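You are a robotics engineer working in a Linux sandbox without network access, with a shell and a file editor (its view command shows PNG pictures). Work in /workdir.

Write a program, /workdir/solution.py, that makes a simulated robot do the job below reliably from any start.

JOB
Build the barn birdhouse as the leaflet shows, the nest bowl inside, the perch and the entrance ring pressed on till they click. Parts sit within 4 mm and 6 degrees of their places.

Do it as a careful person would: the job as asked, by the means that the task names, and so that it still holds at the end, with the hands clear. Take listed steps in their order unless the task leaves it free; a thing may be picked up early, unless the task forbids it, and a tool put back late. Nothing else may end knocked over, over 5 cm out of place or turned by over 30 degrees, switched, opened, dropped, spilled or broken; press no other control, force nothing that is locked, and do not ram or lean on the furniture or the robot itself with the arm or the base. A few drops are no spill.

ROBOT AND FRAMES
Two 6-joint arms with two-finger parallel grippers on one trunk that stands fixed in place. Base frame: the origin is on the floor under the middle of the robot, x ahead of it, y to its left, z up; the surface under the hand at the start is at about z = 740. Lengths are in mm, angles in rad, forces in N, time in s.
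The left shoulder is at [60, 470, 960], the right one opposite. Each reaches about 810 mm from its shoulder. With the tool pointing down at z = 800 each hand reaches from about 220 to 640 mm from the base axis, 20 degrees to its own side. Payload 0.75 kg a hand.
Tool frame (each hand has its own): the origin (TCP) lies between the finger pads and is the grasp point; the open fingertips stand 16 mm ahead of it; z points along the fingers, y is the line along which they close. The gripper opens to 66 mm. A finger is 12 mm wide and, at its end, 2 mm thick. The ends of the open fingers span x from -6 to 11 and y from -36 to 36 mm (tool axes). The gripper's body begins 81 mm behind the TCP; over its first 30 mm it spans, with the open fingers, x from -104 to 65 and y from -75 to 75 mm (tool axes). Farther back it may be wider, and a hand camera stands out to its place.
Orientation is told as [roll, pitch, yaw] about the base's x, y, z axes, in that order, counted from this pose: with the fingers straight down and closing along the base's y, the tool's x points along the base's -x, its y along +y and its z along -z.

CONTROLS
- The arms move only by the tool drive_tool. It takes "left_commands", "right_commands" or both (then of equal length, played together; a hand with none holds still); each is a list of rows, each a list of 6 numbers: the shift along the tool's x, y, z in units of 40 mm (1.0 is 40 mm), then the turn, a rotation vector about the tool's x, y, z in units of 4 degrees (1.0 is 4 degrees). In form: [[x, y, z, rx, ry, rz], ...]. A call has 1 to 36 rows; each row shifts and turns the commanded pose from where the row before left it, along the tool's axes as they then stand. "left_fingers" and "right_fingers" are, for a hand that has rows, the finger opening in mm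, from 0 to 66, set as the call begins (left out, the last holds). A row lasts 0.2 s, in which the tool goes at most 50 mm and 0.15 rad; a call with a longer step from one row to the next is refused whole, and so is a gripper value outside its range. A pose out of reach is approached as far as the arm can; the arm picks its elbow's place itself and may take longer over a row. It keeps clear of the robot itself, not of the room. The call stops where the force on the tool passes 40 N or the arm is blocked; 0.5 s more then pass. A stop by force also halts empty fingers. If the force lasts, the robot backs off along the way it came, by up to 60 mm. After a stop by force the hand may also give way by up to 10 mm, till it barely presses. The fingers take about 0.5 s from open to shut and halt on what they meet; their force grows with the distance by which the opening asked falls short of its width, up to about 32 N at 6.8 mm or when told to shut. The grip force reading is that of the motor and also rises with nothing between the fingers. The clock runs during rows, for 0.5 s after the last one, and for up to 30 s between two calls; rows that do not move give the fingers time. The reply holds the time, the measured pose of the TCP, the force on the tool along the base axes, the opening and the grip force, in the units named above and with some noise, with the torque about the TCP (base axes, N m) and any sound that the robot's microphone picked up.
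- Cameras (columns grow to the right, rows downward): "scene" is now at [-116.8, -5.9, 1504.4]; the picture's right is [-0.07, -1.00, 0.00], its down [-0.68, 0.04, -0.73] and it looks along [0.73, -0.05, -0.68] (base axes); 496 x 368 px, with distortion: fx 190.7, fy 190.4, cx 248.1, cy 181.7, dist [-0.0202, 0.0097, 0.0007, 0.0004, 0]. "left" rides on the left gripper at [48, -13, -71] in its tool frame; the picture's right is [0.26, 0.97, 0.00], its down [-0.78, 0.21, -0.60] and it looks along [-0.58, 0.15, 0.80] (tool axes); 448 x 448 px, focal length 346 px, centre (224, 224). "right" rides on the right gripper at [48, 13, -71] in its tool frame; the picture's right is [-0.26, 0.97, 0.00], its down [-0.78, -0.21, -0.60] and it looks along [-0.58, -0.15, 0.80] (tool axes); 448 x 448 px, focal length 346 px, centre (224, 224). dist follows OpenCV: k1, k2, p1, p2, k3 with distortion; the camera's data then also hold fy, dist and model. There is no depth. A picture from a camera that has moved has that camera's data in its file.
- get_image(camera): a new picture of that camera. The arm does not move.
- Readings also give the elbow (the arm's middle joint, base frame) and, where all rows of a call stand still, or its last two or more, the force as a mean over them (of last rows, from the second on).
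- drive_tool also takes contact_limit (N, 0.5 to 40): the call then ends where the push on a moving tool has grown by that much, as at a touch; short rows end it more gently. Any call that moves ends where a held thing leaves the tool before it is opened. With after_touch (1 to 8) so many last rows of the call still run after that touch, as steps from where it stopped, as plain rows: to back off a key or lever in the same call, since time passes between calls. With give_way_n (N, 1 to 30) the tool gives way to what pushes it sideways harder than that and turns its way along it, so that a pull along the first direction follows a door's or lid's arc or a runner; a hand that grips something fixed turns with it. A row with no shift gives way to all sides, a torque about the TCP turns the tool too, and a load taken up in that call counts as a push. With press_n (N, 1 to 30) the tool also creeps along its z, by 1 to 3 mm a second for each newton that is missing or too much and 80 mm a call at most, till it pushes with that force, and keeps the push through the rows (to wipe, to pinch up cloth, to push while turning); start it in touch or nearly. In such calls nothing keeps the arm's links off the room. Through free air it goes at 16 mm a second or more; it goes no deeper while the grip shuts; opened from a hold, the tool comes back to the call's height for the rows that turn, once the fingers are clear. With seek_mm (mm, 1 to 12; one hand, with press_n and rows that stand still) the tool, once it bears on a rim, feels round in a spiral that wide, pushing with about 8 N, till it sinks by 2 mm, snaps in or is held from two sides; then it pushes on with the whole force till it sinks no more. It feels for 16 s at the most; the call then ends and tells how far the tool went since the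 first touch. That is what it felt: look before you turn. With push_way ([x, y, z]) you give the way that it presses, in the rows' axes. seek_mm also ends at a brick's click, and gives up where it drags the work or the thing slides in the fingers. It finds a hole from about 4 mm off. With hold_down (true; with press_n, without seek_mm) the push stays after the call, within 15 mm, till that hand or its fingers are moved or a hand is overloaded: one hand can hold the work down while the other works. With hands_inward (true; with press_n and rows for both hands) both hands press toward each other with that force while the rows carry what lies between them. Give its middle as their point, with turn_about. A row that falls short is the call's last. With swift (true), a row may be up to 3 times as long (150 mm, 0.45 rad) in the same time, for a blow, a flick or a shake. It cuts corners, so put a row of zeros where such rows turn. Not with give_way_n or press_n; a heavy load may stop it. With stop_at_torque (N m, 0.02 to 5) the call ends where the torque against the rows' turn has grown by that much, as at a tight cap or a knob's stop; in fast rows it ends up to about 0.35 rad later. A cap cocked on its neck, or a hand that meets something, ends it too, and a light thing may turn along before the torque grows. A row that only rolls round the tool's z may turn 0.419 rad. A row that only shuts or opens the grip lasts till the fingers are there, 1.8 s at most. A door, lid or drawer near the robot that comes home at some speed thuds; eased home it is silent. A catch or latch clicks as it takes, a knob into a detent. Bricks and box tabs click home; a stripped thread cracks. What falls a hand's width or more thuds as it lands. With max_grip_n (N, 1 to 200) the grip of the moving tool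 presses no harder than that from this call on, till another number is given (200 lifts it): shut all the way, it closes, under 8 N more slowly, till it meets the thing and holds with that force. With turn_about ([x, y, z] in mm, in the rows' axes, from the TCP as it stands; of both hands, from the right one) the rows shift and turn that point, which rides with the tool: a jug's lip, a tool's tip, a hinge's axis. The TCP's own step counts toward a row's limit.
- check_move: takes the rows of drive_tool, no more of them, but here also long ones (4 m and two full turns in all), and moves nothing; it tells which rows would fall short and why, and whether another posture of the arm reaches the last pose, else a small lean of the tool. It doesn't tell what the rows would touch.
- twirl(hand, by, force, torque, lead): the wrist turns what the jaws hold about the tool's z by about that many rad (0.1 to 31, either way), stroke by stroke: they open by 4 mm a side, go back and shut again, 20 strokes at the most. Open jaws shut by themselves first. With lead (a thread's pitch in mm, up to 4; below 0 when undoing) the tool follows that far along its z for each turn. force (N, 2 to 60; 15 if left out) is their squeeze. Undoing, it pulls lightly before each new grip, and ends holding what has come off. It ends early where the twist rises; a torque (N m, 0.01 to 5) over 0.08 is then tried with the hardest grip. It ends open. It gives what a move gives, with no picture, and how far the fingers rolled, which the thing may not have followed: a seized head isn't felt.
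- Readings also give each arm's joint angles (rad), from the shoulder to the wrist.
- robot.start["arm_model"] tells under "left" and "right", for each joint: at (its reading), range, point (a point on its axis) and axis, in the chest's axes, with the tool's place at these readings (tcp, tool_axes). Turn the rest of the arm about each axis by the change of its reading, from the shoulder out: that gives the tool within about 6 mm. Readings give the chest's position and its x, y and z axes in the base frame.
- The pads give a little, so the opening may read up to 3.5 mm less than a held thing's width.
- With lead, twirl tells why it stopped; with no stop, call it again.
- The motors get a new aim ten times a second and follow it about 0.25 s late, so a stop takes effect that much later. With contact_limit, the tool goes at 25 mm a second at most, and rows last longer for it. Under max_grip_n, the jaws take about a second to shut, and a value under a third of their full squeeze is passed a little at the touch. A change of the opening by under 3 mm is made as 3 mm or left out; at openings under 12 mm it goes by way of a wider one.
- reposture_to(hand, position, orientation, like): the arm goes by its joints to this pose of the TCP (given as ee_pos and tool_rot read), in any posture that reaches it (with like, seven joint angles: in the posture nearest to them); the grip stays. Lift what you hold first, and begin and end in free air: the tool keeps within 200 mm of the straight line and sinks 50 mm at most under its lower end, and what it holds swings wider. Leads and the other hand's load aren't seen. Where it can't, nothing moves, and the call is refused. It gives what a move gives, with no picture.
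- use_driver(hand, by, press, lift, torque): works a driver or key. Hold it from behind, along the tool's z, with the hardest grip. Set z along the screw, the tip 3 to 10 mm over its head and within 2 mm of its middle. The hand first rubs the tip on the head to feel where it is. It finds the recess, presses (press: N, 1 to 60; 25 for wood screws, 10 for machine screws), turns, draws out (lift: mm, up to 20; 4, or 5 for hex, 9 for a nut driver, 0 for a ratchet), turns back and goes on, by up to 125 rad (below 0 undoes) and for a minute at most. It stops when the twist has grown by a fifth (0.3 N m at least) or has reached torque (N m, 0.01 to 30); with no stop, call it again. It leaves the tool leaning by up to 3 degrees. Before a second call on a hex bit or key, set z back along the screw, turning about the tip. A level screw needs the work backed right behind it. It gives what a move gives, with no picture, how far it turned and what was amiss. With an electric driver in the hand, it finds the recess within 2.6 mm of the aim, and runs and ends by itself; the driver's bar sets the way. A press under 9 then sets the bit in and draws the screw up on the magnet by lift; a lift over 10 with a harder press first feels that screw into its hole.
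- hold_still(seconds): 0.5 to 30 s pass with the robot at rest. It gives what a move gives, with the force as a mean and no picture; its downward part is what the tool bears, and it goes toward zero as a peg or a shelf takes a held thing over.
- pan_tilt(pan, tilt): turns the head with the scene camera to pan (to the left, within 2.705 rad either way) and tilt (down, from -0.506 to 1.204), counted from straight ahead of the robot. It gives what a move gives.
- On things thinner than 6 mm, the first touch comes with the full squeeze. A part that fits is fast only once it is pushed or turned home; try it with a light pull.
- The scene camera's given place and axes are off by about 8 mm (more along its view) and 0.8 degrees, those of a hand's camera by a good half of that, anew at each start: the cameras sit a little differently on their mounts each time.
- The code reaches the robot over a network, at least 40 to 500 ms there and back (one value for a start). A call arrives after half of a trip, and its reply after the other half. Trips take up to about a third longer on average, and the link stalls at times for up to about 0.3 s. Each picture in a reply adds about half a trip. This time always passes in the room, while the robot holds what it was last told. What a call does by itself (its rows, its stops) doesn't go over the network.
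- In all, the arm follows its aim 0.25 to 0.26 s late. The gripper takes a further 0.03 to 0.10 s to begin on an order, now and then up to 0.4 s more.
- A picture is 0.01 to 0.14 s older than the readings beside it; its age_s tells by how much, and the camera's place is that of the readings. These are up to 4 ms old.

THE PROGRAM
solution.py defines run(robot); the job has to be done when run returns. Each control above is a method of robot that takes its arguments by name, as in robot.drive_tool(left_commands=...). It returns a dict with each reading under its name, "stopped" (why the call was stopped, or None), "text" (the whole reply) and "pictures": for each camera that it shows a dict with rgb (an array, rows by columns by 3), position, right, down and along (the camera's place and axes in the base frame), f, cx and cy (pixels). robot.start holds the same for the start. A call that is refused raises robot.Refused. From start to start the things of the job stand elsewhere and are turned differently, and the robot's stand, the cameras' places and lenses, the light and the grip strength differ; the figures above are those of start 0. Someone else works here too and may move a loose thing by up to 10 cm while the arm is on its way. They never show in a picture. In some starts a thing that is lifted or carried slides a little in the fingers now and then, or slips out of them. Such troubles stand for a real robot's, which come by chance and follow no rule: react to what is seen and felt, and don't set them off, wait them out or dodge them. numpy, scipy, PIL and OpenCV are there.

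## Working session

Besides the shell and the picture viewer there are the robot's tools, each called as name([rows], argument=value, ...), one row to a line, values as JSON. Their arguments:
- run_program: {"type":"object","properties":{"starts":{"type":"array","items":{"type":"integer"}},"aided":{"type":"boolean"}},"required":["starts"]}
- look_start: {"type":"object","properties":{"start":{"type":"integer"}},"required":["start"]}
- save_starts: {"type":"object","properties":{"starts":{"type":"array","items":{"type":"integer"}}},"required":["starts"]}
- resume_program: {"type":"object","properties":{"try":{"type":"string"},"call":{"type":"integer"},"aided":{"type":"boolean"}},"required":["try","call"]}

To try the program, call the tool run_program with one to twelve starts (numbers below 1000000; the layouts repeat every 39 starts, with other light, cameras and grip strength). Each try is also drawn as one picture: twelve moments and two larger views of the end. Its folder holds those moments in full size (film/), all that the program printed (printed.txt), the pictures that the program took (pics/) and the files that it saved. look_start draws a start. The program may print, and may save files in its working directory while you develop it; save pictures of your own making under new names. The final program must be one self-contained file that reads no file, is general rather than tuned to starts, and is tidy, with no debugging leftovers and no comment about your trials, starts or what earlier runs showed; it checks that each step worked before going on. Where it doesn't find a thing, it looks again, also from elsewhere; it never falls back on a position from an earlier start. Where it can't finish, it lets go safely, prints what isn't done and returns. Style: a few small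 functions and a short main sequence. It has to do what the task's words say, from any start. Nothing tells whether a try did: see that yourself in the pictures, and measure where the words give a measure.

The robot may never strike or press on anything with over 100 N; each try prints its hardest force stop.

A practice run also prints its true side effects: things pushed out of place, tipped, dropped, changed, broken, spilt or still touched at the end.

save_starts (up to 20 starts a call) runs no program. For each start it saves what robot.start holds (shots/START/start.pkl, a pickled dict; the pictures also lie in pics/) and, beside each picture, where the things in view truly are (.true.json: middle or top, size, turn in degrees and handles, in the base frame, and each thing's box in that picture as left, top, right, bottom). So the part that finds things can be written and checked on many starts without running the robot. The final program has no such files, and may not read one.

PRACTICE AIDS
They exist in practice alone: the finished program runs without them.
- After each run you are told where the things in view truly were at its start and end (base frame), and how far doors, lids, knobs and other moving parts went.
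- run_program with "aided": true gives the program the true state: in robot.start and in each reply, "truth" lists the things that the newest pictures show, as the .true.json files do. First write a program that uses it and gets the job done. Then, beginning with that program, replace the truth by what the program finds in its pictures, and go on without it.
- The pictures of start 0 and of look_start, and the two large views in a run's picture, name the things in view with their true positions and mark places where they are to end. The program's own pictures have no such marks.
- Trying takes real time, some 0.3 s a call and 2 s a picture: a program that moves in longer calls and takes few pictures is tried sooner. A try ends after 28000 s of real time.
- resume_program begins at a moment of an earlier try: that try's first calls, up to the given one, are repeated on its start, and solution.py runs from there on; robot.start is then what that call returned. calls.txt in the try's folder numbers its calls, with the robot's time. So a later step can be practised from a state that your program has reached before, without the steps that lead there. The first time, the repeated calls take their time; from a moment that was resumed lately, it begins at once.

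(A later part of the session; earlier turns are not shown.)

```bash
cd /workdir && cat src/s8_plan.py src/s9_scout.py
```

```text
# ---------------------------------------------------------------- grasps, places and plans

BACK_OFF = 45
LEANS = (-55, -45, -35, -20, 0, 10, 20, 30, 38, 45)


def holds(points, leans=LEANS, yaws=(0,), liked=20, base=EYE):
    """Tool poses in a part's frame that close along its y and lean about it, with a cost for each."""
    return [(base @ spin(Z, yaw) @ pose(DOWN, point) @ spin(Y, lean) @ shift(-PAD), abs(lean - liked) / 15 + .7 * k)
            for yaw in yaws for k, point in enumerate(points) for lean in leans]


class Part:
    """How a part is held, and where and how it goes in. Place and mouth are in the floor's frame."""

    def __init__(self, width, grasps, alike, place, mouth, depth, half, play=24, lift=32):
        self.width, self.opening, self.lift = width, min(width + play, OPEN), lift
        self.grasps, self.costs = map(np.array, zip(*grasps))
        self.alike = np.array([spin(Z, yaw) for yaw in range(0, 360, alike)])
        self.place, self.mouth, self.depth, self.half = place, mouth, depth, np.array(half)


def wall_part(x):
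    grasps = holds([(5, 0, 86), (25, 0, 86)], range(10, 71, 10), liked=40)
    return Part(8, grasps, 180, shift(x, 0, 0) @ spin(Z, 90), shift(x, 0, 0), TAB, (4, 28))


def gable_part(y, alike):
    grasps = holds([(29, 0, 104), (42, 0, 96)], range(10, 81, 10), range(0, alike, 180), 45)
    return Part(8, grasps, alike, shift(0, y, 0), shift(0, y, 0), TAB, (36, 4), play=30)


def panel_part(side):
    def on_slope(along, out):
        x, z = EAVE + along * UPHILL + out * OUTWARD
        return shift(side * x, 0, z) @ spin(Y, side * SLOPE)
    grasps = holds([(69, 0, 14), (69, 0, 0)], range(30, 91, 10), liked=55)
    place = on_slope(20.65, 4) @ spin(Y, -side * 90) @ spin(Z, 90)
    return Part(8, grasps, 180, place, on_slope(24.85, 11), 11, (8, 58))


def on_front(out, z):
    return shift(0, -58 - out, z) @ UPRIGHT


def on_ridge(z, yaw=0):
    return shift(0, 0, NOTCH + z) @ spin(Z, yaw)


CROSSWISE = spin(Z, 90)
PARTS = {
    "floor": Part(29, holds([(0, -33.3, -2), (0, 33.3, -2)], LEANS[2:-1], range(0, 360, 90), 10), 360, EYE, EYE, 0, (0, 0), play=7, lift=45),
    "bowl": Part(50, holds([(0, 0, 24)]), 10, shift(0, 0, -13), EYE, 13, (21, 21)),
    "far wall": wall_part(54), "near wall": wall_part(-54),
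    "flower gable": gable_part(54, 180), "front gable": gable_part(-54, 360),
    "perch": Part(13, holds([(8, 0, 2.5)], (30, 38), (0,), 38, spin(Y, -90))
                  + holds([(-8, 0, 2.5)], (-55, -48), (180,), 0, spin(Y, -90)), 15,
                  on_front(18, PEG), on_front(8.8, PEG), 8.8, (3, 3)),
    "ring": Part(48, holds([(0, 0, 2.5)], liked=0), 15, on_front(6, HOLE), on_front(6, HOLE), 6, (17, 17)),
    "beam": Part(14, holds([(x, 0, 15) for x in (0, 25, -25, 50, -50)], base=CROSSWISE), 180,
                 on_ridge(0), on_ridge(11), 11, (7, 58)),
    "first panel": panel_part(1), "second panel": panel_part(-1),
    "cupola": Part(28, holds([(0, 0, 17)]), 90, on_ridge(24), on_ridge(35), 11, (5, 5)),
    "hat": Part(26, holds([(0, 0, 16.5)], yaws=(0, 90)), 180, on_ridge(52), on_ridge(59), 7, (5, 5)),
    "vane": Part(49, holds([(0, 1, 31)], base=CROSSWISE) + holds([(0, -1, 31)], base=inv(CROSSWISE)), 360,
                 on_ridge(75.5, 180), on_ridge(75.5), 12.7, (6, 3)),
}


GABLES = ["flower gable", "front gable"]
HOSTS = {"perch": GABLES[1:], "ring": GABLES[1:], "beam": GABLES, "first panel": GABLES, "second panel": GABLES,
         "cupola": ["beam"], "hat": ["cupola"], "vane": ["hat"]}
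# For the parts that click: the middle of the squeeze, how far the fingers stay back from it, and their opening.
PINCHES = {"perch": ((0, -73, PEG), 2, OPEN), "ring": ((0, -61, HOLE), 21, 42)}


def pinching(world, name, hands):
    """The hand and the tool's pose on the floor for squeezing a part home against the front gable."""
    (point, short, opening), options = PINCHES[name], []
    for hand, (grasp, cost) in itertools.product(hands, holds([(0, 0, 0)], range(-50, 51, 5), (0, 180), 0, shift(point))):
        grasp = grasp @ shift(0, 0, -short)
        joints = backward(hand, [world.pose("floor") @ grasp @ shift(0, 0, -back) for back in (0, 25, 50)])
        clear = Room(world, hand, [name], PARK[OTHER[hand]] if len(hands) > 1 else None).clearance(joints, opening).min()
        options.append((min(leeway(joints).min() * 30, clear * 2, 8) - cost, len(options), hand, grasp))
    return max(options)[2:]


def ease(world, name, frame, way=Z * 30, rough=False):
    """How much room (mm) there is to hold a part at a pose, by hand, like pose and grasp; negative if none."""
    part, values = PARTS[name], []
    tools = (frame @ part.alike)[:, None] @ part.grasps
    for hand in HANDS:
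        joints = backward(hand, np.stack([tools, tools @ shift(0, 0, -BACK_OFF), shift(way) @ tools], 2))
        value = np.minimum(leeway(joints).min(2) * 80, 12)
        if not rough and (value > 0).any():
            clear = Room(world, hand, [name], PARK[OTHER[hand]]).clearance(joints[value > 0].reshape(-1, 6), part.opening)
            value[value > 0] = np.minimum(value[value > 0], clear.reshape(-1, 3).min(1) * 3)
        awkward = (joints[:, :, 0, [3, 5]] ** 2).sum(-1) / 30 + np.maximum(1.1 - joints[..., 2].min(2), 0)
        values.append(value / (1 + awkward))
    return np.array(values)


def ease_at_place(world, name, site):
    part = PARTS[name]
    return ease(world, name, site @ part.place, (site @ part.mouth)[:3, 2] * (part.depth + 15))


class Move:
    """The easiest hand and grasp for carrying a part, from the ease at both ends."""

    def __init__(self, name, picking, placing):
        part, value = PARTS[name], np.minimum(picking.max(1), placing.max(1))
        side, grasp = np.unravel_index((value - part.costs + 20 * (value > 1) + 10 * (value > 2.5)).argmax(), value.shape)
        like = part.alike[picking[side, :, grasp].argmax()]
        self.ease, self.hand, self.grasp = value[side, grasp], HANDS[side], like @ part.grasps[grasp]
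        self.turn = part.alike[placing[side, :, grasp].argmax()] @ inv(like)


def mounting(world, name, site):
    return Move(name, ease(world, name, world.pose(name)), ease_at_place(world, name, site))


def foreseen(world, name, site):
    """The world as it will be when a part's turn comes."""
    future = copy.deepcopy(world)
    for earlier in itertools.takewhile(lambda other: other != name, PARTS):
        future.put(earlier, None, site @ PARTS[earlier].place, 0)
    return future


def crowded(world, name, stands, margin):
    """Whether anything is within the margin round a part that rests on the board at each of these stands."""
    flat = carry(LOOSE[name][2][0], HULLS[name])
    spans = zip(flat.min(0)[:2] - margin + 8, flat.max(0)[:2] + margin - 8)
    grid = level(list(itertools.product(*[np.linspace(a, b, 2 + int((b - a) / 16)) for a, b in spans])), 9)
    points = grid @ stands[:, :3, :3].transpose(0, 2, 1) + stands[:, None, :3, 3]
    return distances(points, world.obstacles([name], ground=False), ground=False).min(1) < 8


def resting_places(world, name, site):
    """Free poses on the board for a loose part."""
    board, rest = world.pose("board"), LOOSE[name][2][0]
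    spots = np.array([shift(x, y, 0) for x in range(-140, 141, 20) for y in range(-375, 376, 25)])
    yaws = np.array([spin(Z, yaw) for yaw in range(0, 1 if name in ("bowl", "ring") else 360, 30)])
    stands = (spots[:, None] @ yaws).reshape(-1, 4, 4)
    corners = level(carry(rest, SHAPES[name].boxes[0])[:, :2], 0)
    corners = np.array(list(itertools.product(*corners.T))) @ stands[:, :3, :3].transpose(0, 2, 1) + stands[:, None, :3, 3]
    stands = board @ stands[(np.abs(corners[..., :2]) < [190 if name == "floor" else 166, 396]).all((1, 2))]
    stands = stands[~crowded(world, name, stands, 10 if name == "floor" else 16)]
    return (stands if name == "floor" else stands[~crowded(foreseen(world, name, site), name, stands, 16)]) @ rest


def relay(world, name, site):
    """A move to a resting place from which a part gets to its place more easily. Gives the move and the pose."""
    source, future = world.pose(name), foreseen(world, name, site)
    picking, goal = ease(world, name, source), ease_at_place(future, name, site)
    ranked, near = [], site if name == "floor" else source
    for frame in sorted(resting_places(world, name, site), key=lambda frame: np.dot(gap(frame, near), (1, .5)))[:900]:
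        there = ease(world, name, frame, rough=True).max(1)
        first, second = np.minimum(picking.max(1), there).max(), np.minimum(there, goal.max(1)).max()
        if first > 1:
            ranked.append((-min(first, second, 8), len(ranked), frame))
    options = []
    for _, rank, frame in sorted(ranked)[:60]:
        move = Move(name, picking, ease(world, name, frame))
        if move.ease > 1:
            onward = Move(name, ease(future, name, frame), goal).ease
            options.append((min(move.ease, onward), -rank, move, frame @ move.turn))
            if options[-1][0] > 6:
                break
    if not options:
        raise Trouble(f"the {name} is out of reach")
    return max(options)[2:]


VIEWS = np.array([spin(Z, azimuth) @ spin(Y, 90 + elevation) @ spin(Z, roll) for azimuth in range(0, 360, 15)
                  for elevation in (12, 25, 38, 50, 62, 75) for roll in range(0, 360, 30)])


def vantages(world, hand, point, distance, wish, unlike=(), ignore=()):
    """Postures with a free view of a point, best first: along the wished direction, and unlike earlier ones."""
    reaches = [shift(point) @ VIEWS @ shift(0, 0, -distance * scale) for scale in (1, 1.3)]
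    cameras = np.vstack(reaches) @ spin(X, -11)
    joints = backward(hand, cameras @ inv(world.pose(hand + " eye", hand)))
    cost = norm(unit(point - cameras[:, :3, 3]) - unit(wish), axis=1) * norm(wish) * 1500
    cost += norm((joints - world.joints(hand)) * LEVERS, axis=1) * .4 + np.repeat([0, 250], len(VIEWS))
    if len(unlike):
        cost -= norm((joints[:, None] - unlike) * [1.5, 1.5, 1.5, 1, 1.5, .6], axis=2).min(1) * 500
    room, sight = Room(world, hand), Room(world, hand, ignore)
    for k in sorted(np.flatnonzero(leeway(joints) > .06), key=cost.__getitem__):
        ray = point + np.outer(np.linspace(25, distance * .8, 20), unit(cameras[k, :3, 3] - point))
        if sight.free(ray).min() > 4 and room.clearance(joints[k], OPEN)[0] > 28:
            yield joints[k]

# ---------------------------------------------------------------- finding the parts

SMALL = ("beam", "bowl", "hat", "ring", "cupola", "perch")
SWEEPS = [(-70, 0), (-60, 290), (-60, -290), (110, -70), (-80, 150), (-80, -150), (90, 330), (-150, 380), (-150, -380),
          (60, -380), (170, 250)]


class Scout:
    """Moves the hand cameras about to calibrate the arms and to find things."""

    def __init__(self, robot):
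        self.robot, self.world = robot, World()
        self.arms = {hand: Arm(robot, self.world, hand) for hand in HANDS}
        self.eyes = Eyes(robot, self.world)

    def post(self, hand, point, distance, wish, unlike=(), ignore=()):
        """Turns a hand's camera on a point. False where the arm can't get a view."""
        for joints in itertools.islice(vantages(self.world, hand, point, distance, wish, unlike, ignore), 3):
            with contextlib.suppress(Trouble):
                self.arms[hand].travel(joints, OPEN)
                return True
        return False

    def watch(self, hand, *view, **options):
        if self.post(hand, *view, **options):
            self.eyes.take(hand)
            return True
        return False

    def nearer(self, point):
        """The hand on a point's side; the other arm is parked."""
        hand = "left" if point[1] > 0 else "right"
        self.arms[OTHER[hand]].park()
        return hand

    def overview(self):
        """Finds the board and the floor with the head's camera."""
        for arm in self.arms.values():
            arm.park()
        for pan, tilt in ((0, .9), (-.25, .8), (.25, 1)):
            self.robot.pan_tilt(pan=pan, tilt=tilt)
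            self.eyes.take("scene")
            if self.eyes.spot("board") and self.eyes.spot("floor"):
                for name, frame in RACKED.items():
                    self.world.put(name, "board", frame, spread(.8, 1))
                return
        raise Trouble("the board or the floor is not in sight")

    def calibrate(self, hand):
        """Views the floor from unlike postures, which tells the arm's errors."""
        used = []
        self.arms[OTHER[hand]].park()
        for distance in (300, 250, 280, 230, 250):
            if self.watch(hand, self.world.pose("floor")[:3, 3], distance, -Z * .4, used):
                used.append(self.world.joints(hand))
                if self.eyes.measure("floor", [0]) or self.eyes.spot("floor"):
                    self.eyes.measure_all(RACKED)

    def sweep(self, names, first=()):
        """Looks over the board, place by place, till these things are found."""
        for point in [*first, *carry(self.world.pose("board"), level(SWEEPS, 15))]:
            missing = [name for name in names if name not in self.world.parent]
            if missing and self.watch(self.nearer(point), point, 290, -Z, ignore=SHAPES):
                self.eyes.measure_all(self.world.known())
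                for name in missing:
                    self.eyes.spot(name)

    def orient(self, name):
        """Tells which way round the perch or the hat lies, by the dark of its socket or slot."""
        world, eyes = self.world, self.eyes
        frame = world.pose(name)
        for side in (1, -1, 0):
            wish = -Z if name == "hat" else frame[:3, 2] * side - Z * .6
            if self.watch(self.nearer(frame[:3, 3]), frame[:3, 3], 150, wish * 2, ignore=[name]) and eyes.measure(name):
                toward = unit(world.pose(eyes.eye, name)[:3, 3])[2]
                if name == "hat":
                    marks, flip = [level(np.outer([-5, 5], way), 23.5) for way in np.eye(2)], spin(Z, 90)
                else:
                    marks, flip = [level(circle(radius), np.sign(toward) * 18) for radius in (1.2, 4.3)], spin(X, 180)
                seen = [eyes.picture.project(carry(world.pose(name, eyes.eye), points)) for points in marks]
                inner, outer = [np.median(sample(eyes.picture.tint, pixels[None])[..., 0]) for pixels in seen]
                log('orient', name, toward, inner, outer)
                if abs(toward) > .45:
                    right = inner < outer if name == "hat" else (inner < outer - .15) == (toward < 0)
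                    return eyes.rest(name, world.pose(name) @ (EYE if right else flip), 1, 2)
        raise Trouble(f"it can't be seen which way the {name} lies")

    def survey(self):
        self.overview()
        for hand in HANDS:
            self.calibrate(hand)
        self.sweep(SMALL)
```

```bash
cd /workdir && cat src/sa_build.py; cat devrun.py; cat solution.py; cat plan39.py; cat tr.py; cat lg.sh; cat lk.py
```

```text
# ---------------------------------------------------------------- handling the parts

class Lost(Trouble):
    """A part is not where it was thought to be."""


class Handler(Scout):
    """Picks parts up, carries them and puts them down."""

    def behold(self, hand, name, scale=1):
        self.eyes.take(hand)
        self.world.slacken(name, scale)
        return self.eyes.measure(name)

    def pick(self, name, move):
        world, hand, arm, part = self.world, move.hand, self.arms[move.hand], PARTS[name]

        def tool(back):
            return world.pose(name) @ move.grasp @ shift(0, 0, -back)
        self.arms[OTHER[hand]].park()
        arm.travel(backward(hand, tool(BACK_OFF)), part.opening)
        for back in (26, 17) if name == "floor" else (20, 0):
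            if not self.behold(hand, name, .7):
                raise Lost(f"the {name} is not where it was")
            arm.glide(tool(back), 7)
        arm.settle(tool(back), PAD, 1)
        if back:
            arm.glide(tool(0), 4)
            log('      entered', to_twist(inv(tool(0)) @ arm.tool()) * [1, 1, 1, 57, 57, 57])
        width = arm.grip(0)
        log('gripped', name, width, to_twist(inv(tool(0)) @ arm.tool()) * [1, 1, 1, 57, 57, 57])
        if abs(width - part.width + 1) > 5:
            self.let_go(hand, name)
            raise Trouble(f"the fingers missed the {name}")
        world.put(name, hand, inv(move.grasp), spread(.8, .8))
        arm.load, arm.unladen, self.move = name, arm.sag, move
        arm.glide(shift(0, 0, part.lift) @ arm.tool(), 5, free=False)
        self.check_hold(hand, name, 2)
        log('in hand', name, world.opening[hand], to_twist(shift(-PAD) @ world.pose(name, hand) @ move.grasp @ shift(PAD)) * [1, 1, 1, 57, 57, 57])

    def check_hold(self, hand, name, scale=1):
        if self.world.opening[hand] < 3 or not self.behold(hand, name, scale):
            raise Lost(f"the {name} is not in the fingers")

    def let_go(self, hand, name):
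        arm = self.arms[hand]
        arm.sag, arm.load = arm.unladen if arm.load else arm.sag, None
        arm.grip(PARTS[name].opening)
        arm.glide(arm.tool() @ shift(0, 0, -BACK_OFF), 7)

    def set_down(self, hand, name, frame):
        world, arm = self.world, self.arms[hand]

        def tool(height):
            return shift(0, 0, height) @ frame @ inv(world.pose(name, hand))
        arm.travel(backward(hand, tool(PARTS[name].lift)))
        self.check_hold(hand, name)
        arm.glide(tool(7), 7)
        arm.settle(tool(7), PAD, 2)
        arm.glide(tool(-5), 2, free=False)
        log('set down', to_twist(inv(frame) @ world.pose(name)) * [1, 1, 1, 57, 57, 57])
        reached = world.pose(name)
        yaw = np.degrees(to_twist(reached @ inv(frame))[5])
        self.eyes.rest(name, shift(reached[:2, 3], frame[2, 3]) @ spin(Z, yaw) @ pose(frame[:3, :3]), 2.5, 2.5)
        self.let_go(hand, name)
        if not self.behold(hand, name):
            raise Lost(f"the {name} did not stay where it was put")

    def shift_aside(self, name, site):
        move, frame = relay(self.world, name, site)
        log('relay', name, move.hand, move.ease, frame[:3, 3])
        self.pick(name, move)
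        self.set_down(move.hand, name, frame)

    def clinch(self, name, hands):
        """Squeezes the perch or the ring home, with one finger behind the gable. True at its snap."""
        hand, grasp = pinching(self.world, name, hands)
        arm, opening, clear = self.arms[hand], PINCHES[name][2], (148 - grasp[2, 3]) / -grasp[2, 2]

        def tool(back):
            return self.world.pose("floor") @ grasp @ shift(0, 0, -back)
        if len(hands) > 1:
            self.arms[OTHER[hand]].park()
        arm.travel(backward(hand, tool(clear)), opening)
        self.behold(hand, "floor")
        self.eyes.measure("front gable")
        arm.glide(tool(0), 7)
        arm.settle(tool(0), PAD, 1)
        if len(hands) == 1: self.eyes.take(hands[0]); self.eyes.take(OTHER[hands[0]])
        log('clinch', hand, grasp[:3, 2], arm.grip(0), arm.heard, arm.reply[hand + '_gripper_force'], to_twist(inv(tool(0)) @ arm.tool()) * [1, 1, 1, 57, 57, 57])
        snapped = "snap" in arm.heard or "click" in arm.heard
        if len(hands) == 1: self.eyes.take(OTHER[hands[0]])
        arm.grip(opening)
        arm.glide(tool(clear), 8)
        self.world.slacken("floor", 2)
        return snapped


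class Fitting:
    """Brings a held part to its place. Motions are told in the mouth's frame, from where the part begins to enter."""

    def __init__(self, builder, name):
        self.builder, self.world, self.name, self.part = builder, builder.world, name, PARTS[name]
        self.hand, self.place = builder.move.hand, self.part.place @ builder.move.turn
        self.arm, self.cameras, self.hosts = builder.arms[self.hand], [self.hand], HOSTS.get(name, ["floor"])
        self.tip = inv(self.place) @ self.part.mouth @ shift(0, 0, -self.part.depth)
        self.hold = self.world.pose(name, self.hand) @ self.tip

    def mouth(self):
        """The mouth's pose, as the parts that form it really stand."""
        frames = [self.world.pose(host) @ inv(self.builder.places[host]) for host in self.hosts]
        if len(frames) == 1:
            return frames[0] @ self.part.mouth
        ends = [carry(frame, self.part.mouth[:3, 3] + Y * y) for frame, y in zip(frames, (54, -54))]
        return pose((self.world.pose("floor") @ self.part.mouth)[:3, :3], np.mean(ends, 0))

    def tool(self, motion):
        return self.mouth() @ motion @ inv(self.hold)

    def reached(self):
        return inv(self.mouth()) @ self.world.pose(self.name) @ self.tip

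    def sunk(self):
        """How deep the part is in, at its highest corner."""
        return -carry(self.reached(), level(rect(*self.part.half * 1.6), 0))[:, 2].max()

    def report(self, tag):
        log(tag, to_twist(self.reached()) * [1, 1, 1, 57, 57, 57], round(self.sunk(), 1))

    def sight(self):
        """Measures the part and the house with the cameras that are on them."""
        world, eyes, seen = self.world, self.builder.eyes, False
        frame = list(dict.fromkeys(["floor", *self.hosts]))
        for name in [*frame, self.name]:
            world.slacken(name, .6 if name == "floor" else 1)
        for hand in self.cameras:
            eyes.take(hand)
            for name in frame:
                eyes.measure(name)
            eyes.measure_all([name for name in self.builder.places if name not in [*frame, self.name, "bowl"]])
            seen |= eyes.measure(self.name)
        self.report('sight')
        if not seen:
            raise Lost(f"the {self.name} is not to be seen")

    def hover(self, motion, within):
        self.hold = self.world.pose(self.name, self.hand) @ self.tip
        self.arm.glide(self.tool(motion), 4)
        self.arm.settle(self.tool(motion), self.hold[:3, 3], within, self.mouth()[:3, 2])
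        self.report('hover')

    def slide(self, motions):
        self.arm.follow(backward(self.hand, [self.tool(motion) for motion in motions]), free=False)
        self.report('slide')
        self.sight()

    def approach(self):
        other, point = OTHER[self.hand], carry(self.mouth(), (0, 0, 14))
        aside = np.sign(self.part.mouth[1, 3]) * (self.name in GABLES)
        self.arm.travel(backward(self.hand, self.tool(shift(0, aside * 14, 24))))
        wish = unit(unit((point - SHOULDER[other]) * [1, 1, 0]) - Z * .5) * .6
        if self.name not in ("bowl", *PINCHES) and self.builder.post(other, point, 200, wish, ignore=[self.name]):
            self.cameras.insert(0, other)
        self.sight()
        self.hover(shift(0, aside * 2, 6), 1.6)

    def circling(self, radius, z):
        angles, twist = np.linspace(0, 4 * np.pi, 20), radius / max(self.part.half.max(), 25)
        sizes = np.minimum(angles / np.pi, 1) * np.minimum(4 - angles / np.pi, 1)
        return [shift(radius * size * np.cos(angle), radius * size * np.sin(angle), z)
                @ spin(Z, np.degrees(twist * size * np.sin(angle * 1.5)) * .7) for angle, size in zip(angles, sizes)]

    def hook(self):
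        """Hangs the ring on its collar by its top, lets it centre itself there, and swings it on."""
        stations = np.array([(2, 1, 8), (2, -2.5, 8), (-1.5, -3, 8), (-1.2, -4, 2), (-.5, -5.5, 1)])
        rows = np.vstack([np.linspace(first, second, 4, False) for first, second in zip(stations, stations[1:])])
        motions = [shift(0, lift, z) @ about((0, 17, 0), spin(X, -tilt)) for lift, z, tilt in rows]
        self.hover(motions[0], .8)
        self.slide(motions[1:])

    def enter(self):
        """Gets the part's end into its mouth: straight, or by feeling round for it."""
        for _ in range(4):
            self.sight()
            if self.name == "ring":
                self.hook()
            else:
                self.hover(shift(0, 0, 1.8), .5)
                self.slide([shift(0, 0, z) for z in np.linspace(1, -3.5, 7)])
            for radius in (1.3, 2.3, 0):
                if self.sunk() > 1.4:
                    return
                if radius:
                    self.slide(self.circling(radius, -3.5))
            self.arm.glide(self.tool(shift(0, 0, 6)), 3)
        raise Trouble(f"the {self.name} does not go in")

    def seat(self):
        """Slides the part home, or as far as it goes before its snap."""
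        depth = self.part.depth - 2 * (self.name in PINCHES)
        for radius, beyond in ((0, 1), (1, 2), (1.8, 4), (2.5, 6)):
            if self.sunk() > depth - 1.6:
                return
            zs = np.linspace(-max(self.sunk(), 3), -depth - beyond, 8)
            self.slide([shift(0, 0, z) for z in zs] + (self.circling(radius, zs[-1]) if radius else []))
        if self.sunk() < depth / 2:
            raise Trouble(f"the {self.name} sticks")

    def release(self):
        reached = self.world.pose(self.name, "floor")
        self.world.put(self.name, "floor", between(reached, self.place, .5), spread(1.5, 1.5))
        self.builder.places[self.name] = self.place
        self.builder.let_go(self.hand, self.name)
        self.sight()


class Builder(Handler):
    """Works through the leaflet, taking up each part from the state that it is in."""

    def __init__(self, robot):
        super().__init__(robot)
        self.places, self.snapped, self.oriented = {}, set(), set()

    def site(self):
        """Where the floor is, or is to go: near enough for both arms, the path toward the right one."""
        if "floor" in self.places:
            return self.world.pose("floor")
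        board = self.world.pose("board")
        return shift(carry(board, (-98, 12 - board[1, 3], 0))[:2], BOARD + 26)

    def in_the_way(self, name):
        world, site = self.world, self.site()
        plot = inv([site @ shift(0, -10, 0)]), np.array([[80, 90, 100]])
        near = distances(carry(world.pose(name), HULLS[name]), plot, False).min()
        return near < 12 or near < 60 and mounting(foreseen(world, name, site), name, site).ease < 2

    def misplaced(self, name):
        part, frame = PARTS[name], self.world.pose(name, "floor")
        middle = shift(SHAPES[name].boxes[0].mean(0))
        mm, degrees = min([gap(frame @ like @ middle, part.place @ middle) for like in part.alike], key=lambda miss: miss[1])
        if len(part.alike) > 4:
            degrees = np.degrees(np.arccos(np.clip(frame[:3, 2] @ part.place[:3, 2], -1, 1)))
        log('off', name, round(mm, 1), round(degrees, 1))
        return mm > 3.2 + 1.5 * (name in PINCHES and name not in self.snapped) or degrees > 5 + 3 * (name in PINCHES)

    def fetch(self, name):
        move = mounting(self.world, name, self.site())
        log('plan', name, move.hand, round(move.ease, 1), 'z', move.grasp[:3, 2])
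        if move.ease > 1:
            self.pick(name, move)
        elif name in LOOSE:
            self.shift_aside(name, self.site())
        else:
            raise Trouble(f"the {name} is out of reach")

    def fit(self, name):
        if name == "floor":
            self.set_down(self.move.hand, name, self.site())
            self.places[name] = EYE
            return
        fitting = self.f = Fitting(self, name)
        fitting.approach()
        fitting.enter()
        fitting.seat()
        if name == "ring" and self.clinch(name, [OTHER[fitting.hand]]):
            self.snapped.add(name)
        fitting.release()

    def advance(self, name):
        """Takes the next step with a part. True once it is in place."""
        world = self.world
        self.busy = next((other for other in SMALL if name == "floor" and name not in self.places
                          and other in world.parent and self.in_the_way(other)), name)
        if self.busy != name:
            self.shift_aside(self.busy, self.site())
        elif name not in world.parent:
            raise Lost(f"the {name} is not to be found")
        elif world.parent[name] in HANDS:
            self.fit(name)
        elif name not in self.places:
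            if name in ("perch", "hat") and name not in self.oriented:
                self.orient(name)
                self.oriented.add(name)
            self.fetch(name)
        elif name != "floor" and self.misplaced(name):
            del self.places[name]
        elif name in PINCHES and name not in self.snapped:
            if not self.clinch(name, HANDS):
                raise Trouble(f"the {name} did not click")
            self.snapped.add(name)
        else:
            return True
        return False

    def refind(self, name):
        """Opens the hand that lost a part and looks for the part, first where it last was."""
        world = self.world
        last = [np.r_[world.pose(name)[:2, 3], BOARD + 15]] if name in world.parent else []
        for arm in self.arms.values():
            if arm.load:
                arm.load, arm.sag = None, arm.unladen
                arm.grip(OPEN)
        if name not in LOOSE:
            raise Trouble(f"the {name} is lost")
        world.forget(name)
        self.places.pop(name, None)
        self.oriented.discard(name)
        self.sweep([name], last)

    def mount(self, name):
        troubles = 0
        for _ in range(20):
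            try:
                if self.advance(name):
                    return
            except Trouble as trouble:
                print(f"{name}: {trouble}")
                log('TROUBLE', trouble)
                troubles += 1
                if troubles > 3:
                    raise
                if isinstance(trouble, Lost):
                    self.refind(self.busy)
        raise Trouble(f"the {name} does not get to its place")
"""dev wrapper: logging, overlays, checkpoints"""
import sys,os,pickle,time,copy,traceback
sys.path.insert(0,'/workdir')
import bird
from bird import *
np.set_printoptions(precision=2,suppress=True,linewidth=190)
class Proxy:
    def __init__(s,robot,n=0): s._r=robot; s.n=n; s.start=robot.start; s.Refused=robot.Refused; s.t=0; s.last=None
    def __getattr__(s,k):
        f=getattr(s._r,k)
        def call(**kw):
            s.n+=1; r=f(**kw); s.t=r.get('time',s.t); s.last=r
            if r.get('stopped') or r.get('heard') or 'out of reach' in r.get('text',''): log('  !!',k,r.get('stopped'),r.get('heard'),r['text'][:260].replace('\n',' | '))
            if k!='get_image':
                h='left' if 'left_commands' in kw or kw.get('hand')=='left' else 'right'
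                print(s.n,f'{s.t:.1f}',k,h,len(kw.get(h+'_commands',[])),np.round(r[h+'_ee_pos'],1),'F',np.round(r[h+'_ft_force'],0),'w',r[h+'_gripper_width'],'q',np.round(backward(h,read_pose(r,h)),3).tolist(),file=CALLF,flush=True)
            return r
        return call
P=[None]; SH=[0]
def log(*a):
    print(f'[{P[0].n} {P[0].t:.0f}s]',*a,file=LOGF,flush=True)
bird.log=log
def snap(world):
    w=copy.copy(world); w.state=world.state.copy(); w.cover=world.cover.astype(np.float64).copy()
    for k in ('parent','base','read','opening'): setattr(w,k,dict(getattr(world,k)))
    return w
_take=Eyes.take
def take(s,camera):
    _take(s,camera); SH[0]=P[0].n
    s.rec=dict(n=P[0].n,data=P[0].last['pictures'][camera],camera=camera,cast=s.cast[camera].copy(),before=snap(s.world),fits=[],truth=P[0].last.get('truth'),mount=s.mount)
    dump(s)
def dump(s):
    s.rec['after']=snap(s.world); pickle.dump(s.rec,open(f'look_{s.rec["n"]:04d}.pkl','wb'))
Eyes.take=take
_measure=Eyes.measure
def measure(s,name,*a,**k):
    s.last=None; p0=s.world.pose(name,s.eye) if name in s.world.parent else None
    ok=_measure(s,name,*a,**k); f=s.last
    if f is not None:
        g=gap(p0,f.frame)
        log(f'    {s.eye[0]} {name}: {"ok" if ok else "NO"} q{f.quality:.2f} f{f.fill:.2f} n{f.count} s{f.surprise:.1f} d{g[0]:.1f}/{g[1]:.1f}'+(f' x{-s.scale}' if s.scale else ''))
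        s.rec['fits'].append((name,f.frame,ok,f.quality)); dump(s)
    return ok
Eyes.measure=measure
_spot=Eyes.spot
def spot(s,name,*a,**k):
    t=time.time(); ok=_spot(s,name,*a,**k)
    if ok:
        F=s.world.pose(name); log(f'    {s.eye[0]} spot {name}: {F[:3,3].round(0)} yaw {np.degrees(np.arctan2(F[1,0],F[0,0])):.0f} ({time.time()-t:.1f}s)')
        s.rec['fits'].append((name,s.world.pose(name,s.eye),ok,0)); dump(s)
    return ok
Eyes.spot=spot
def checkpoint(b,tag=''):
    r=b.robot; b.robot=b.eyes.robot=None
    for a in b.arms.values(): a.robot=None
    pickle.dump(b,open(f'ck_{r.n:04d}.pkl','wb')); attach(b,r); log('== checkpoint',tag)
def attach(b,r):
    b.robot=b.eyes.robot=r
    for a in b.arms.values(): a.robot=r
def begin(robot,n=0):
    global LOGF,CALLF
    CALLF=open('moves.txt','w'); LOGF=open('log.txt','w'); P[0]=Proxy(robot,n); return P[0]
def resume(robot,folder,n):
    r=begin(robot,n); b=pickle.load(open(f'/workdir/runs/{folder}/ck_{n:04d}.pkl','rb')); attach(b,r)
    for a in b.arms.values():
        if not hasattr(a,'sag'): a.sag=a.lags.mean(0); a.drag=DRAG; a.unladen=a.sag
    if not hasattr(b,'places'): b.places={'floor':EYE,**{n:b.world.base[n] for n in b.world.known() if b.world.parent[n]=='floor'}}
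    return b
import sys; sys.path.insert(0,'/workdir')
from devrun import *
def run(robot):
    b=resume(robot,'017_start2',449); n='second panel'; w=b.world
    try:
        move=b.plan(n); a=b.arms['right']
        def look(tag):
            b.eyes.take('right'); b.slacken(n,1.5); b.recognise(n); log(tag,w.opening['right'],to_twist(shift(-PAD)@w.pose(n,'right')@move.grasp@shift(PAD))*[1,1,1,57,57,57])
        b.pick(n,move)
        for k in range(2): a.note(b.robot.hold_still(seconds=2)); look('held')
        for k in range(3): a.glide(shift(-15,0,20)@a.tool(),20); look('up')
        a.glide(shift(-60,0,0)@a.tool(),28); look('in')
        a.glide(about(a.tool()[:3,3],spin(Y,-30))@a.tool(),28); look('roll')
        a.glide(about(a.tool()[:3,3],spin(Y,-30))@a.tool(),28); look('roll')
    except Exception: log(traceback.format_exc())
from tr import *
def desc(m):
    G=m.grasp; return f"{m.ease:.0f}{m.hand[0]}"
def st(F): return f"({F[0,3]:.0f},{F[1,3]:.0f},{np.degrees(np.arctan2(F[1,0],F[0,0])):.0f})"
for s in map(int,sys.argv[1:]):
  t0=time.time(); d=layout(s); w=world_of(d); b=d['board']; site=shift(b[0,3]-98,12,772); o=[]
  try:
    for n in SMALL:
        if n not in d: continue
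        fut=foreseen(w,n,site); near=distances(carry(d[n],HULLS[n]),(inv(np.array([site@shift(0,-10,0)])),np.array([[80,90,100.]])),False).min()
        if near<12 or near<60 and mounting(fut,n,site).ease<2:
            m,F=relay(w,n,site); w.put(n,None,F,0); o.append(f"[{n} {near:.0f} {desc(m)} {st(F)}]")
    for n in PARTS:
        if n not in d: w.put(n,None,site@PARTS[n].place,0); continue
        for k in range(4):
            m=mounting(w,n,site)
            if m.ease>1: break
            if n in RACKED or n=='beam' and abs(w.pose(n)[2,2])<.5: break
            m,F=relay(w,n,site); w.put(n,None,F,0); o.append(f"[{n} {desc(m)} {st(F)}]")
        if m.ease<5: o.append(f"{n[:5]} {desc(m)}"+('!!!' if m.ease<=1 else ''))
        w.put(n,None,site@PARTS[n].place,0)
  except Trouble as e: o.append('!!!'+str(e))
  print(s,' '.join(o),f'{time.time()-t0:.0f}s',flush=True)
"""truth layouts as frames"""
from dv import *
ab={'birdhouse floor':'floor','nest bowl':'bowl','ridge beam':'beam','wooden cupola':'cupola','cupola roof':'hat','entrance ring':'ring','wooden perch':'perch','birdhouse project board':'board'}
def frames(things):
    out={}
    for x in things:
        n=ab.get(x['name']); c=np.array(x['centre']); R=spin(Z,x['yaw'])
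        if n=='board': out[n]=shift(c[:2],746)@spin(Z,x['yaw']+90)
        elif n=='floor': out[n]=shift(c)@R@shift(0,10,13)
        elif n=='perch': out[n]=shift(c[:2],752.5)@R@spin(X,90)
        elif n=='beam': out[n]=shift(c)@R@(spin(Y,90) if x['tilt']>45 else EYE)@shift(0,0,-15.5)
        elif n: out[n]=shift(c)@R@shift(0,0,{'bowl':-17,'cupola':-17.5,'hat':-11.75,'ring':0}[n])
    return out
def layout(s):
    d={}
    for c in ('scene','left','right'): d.update(frames(json.load(open(f'/workdir/shots/{s%39}/pics/000_{c}.true.json'))['things']))
    for n,f in RACKED.items(): d[n]=d['board']@f
    return d
def world_of(d):
    w=World()
    for h in HANDS: w.read[h]=PARK[h]; w.opening[h]=66
    for n,f in d.items(): w.put(n,None,f,spread(1,1))
    return w
#!/bin/bash
# lg.sh run from to : log without rack measurements
awk -v a=${2:-0} -v b=${3:-99999} '{ if (match($0,/^\[[0-9]+/)) n=substr($0,2,RLENGTH-1)+0; if (n>=a && n<=b) print }' /workdir/runs/$1/log.txt | cut -c1-${W:-200} | grep -v "${X:-zzzz}" | sed -e 's/  */ /g'
"""lk.py run n[@name or @x0,y0,x1,y1] ... : overlays"""
from dv import *
def load(run,n):
    f=glob.glob(f'/workdir/runs/{run}/look_{int(n):04d}.pkl')[0]; r=pickle.load(open(f,'rb'))
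    e=Eyes.__new__(Eyes); e.picture=Picture(r['data'],r['cast']); e.eye=r['camera']+' eye'; e.world=r['after']; e.cast={r['camera']:r['cast']}; r['eyes']=e
    return r
def show(r,k=1,name=None,crop=None,plain=False,which='after',size=440):
    e=r['eyes']; e.world=w=r[which]; pic=e.picture
    if name:
        M=[f[1] for f in r['fits'] if f[0]==name]; M=M[-1] if M else w.pose(name,e.eye)
        u=pic.project(carry(M,HULLS[name])).clip(0,448); c=(u.min(0)+u.max(0))/2; h=min(224,max((u.max(0)-u.min(0)).max()/2+10,20)); c=c.clip(h,448-h); crop=(*(c-h),*(c+h))
    if crop is not None: k=size/max(crop[2]-crop[0],crop[3]-crop[1])
    im=cv2.resize(pic.rgb[...,::-1],None,fx=k,fy=k,interpolation=cv2.INTER_CUBIC)
    fits={f[0]:f for f in r['fits']}
    for n in [] if plain else w.known():
        if n=='board': continue
        M=fits[n][1] if n in fits else w.pose(n,e.eye); col=(255,255,0) if n in fits and fits[n][2] else (255,0,255) if n in fits else (255,128,0)
        for u in Outline(pic,SHAPES[n],M,e.backdrop(n),most=9999).pixels: cv2.circle(im,tuple(np.int32(((u+.5)*k-.5)*16)),int(5*min(k,2.5)),col,-1,shift=4)
    if crop is not None: im=im[int(crop[1]*k):int(crop[3]*k),int(crop[0]*k):int(crop[2]*k)]
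    return label(np.ascontiguousarray(im if r['camera']=='scene' else im[::-1,::-1]),f"{r['n']} {r['camera']}")
if __name__=='__main__':
    run=sys.argv[1]; ims=[]; cols=3
    for a in sys.argv[2:]:
        if '_start' in a: run=a; continue
        if a.startswith('c='): cols=int(a[2:]); continue
        plain=a.endswith('!'); a=a.rstrip('!'); n,_,c=a.partition('@'); r=load(run,n)
        ims.append(show(r,plain=plain,name=c.replace('_',' ') if c and ',' not in c else None,crop=[float(v) for v in c.split(',')] if ',' in c else None))
    montage(ims,min(cols,len(ims)))
```

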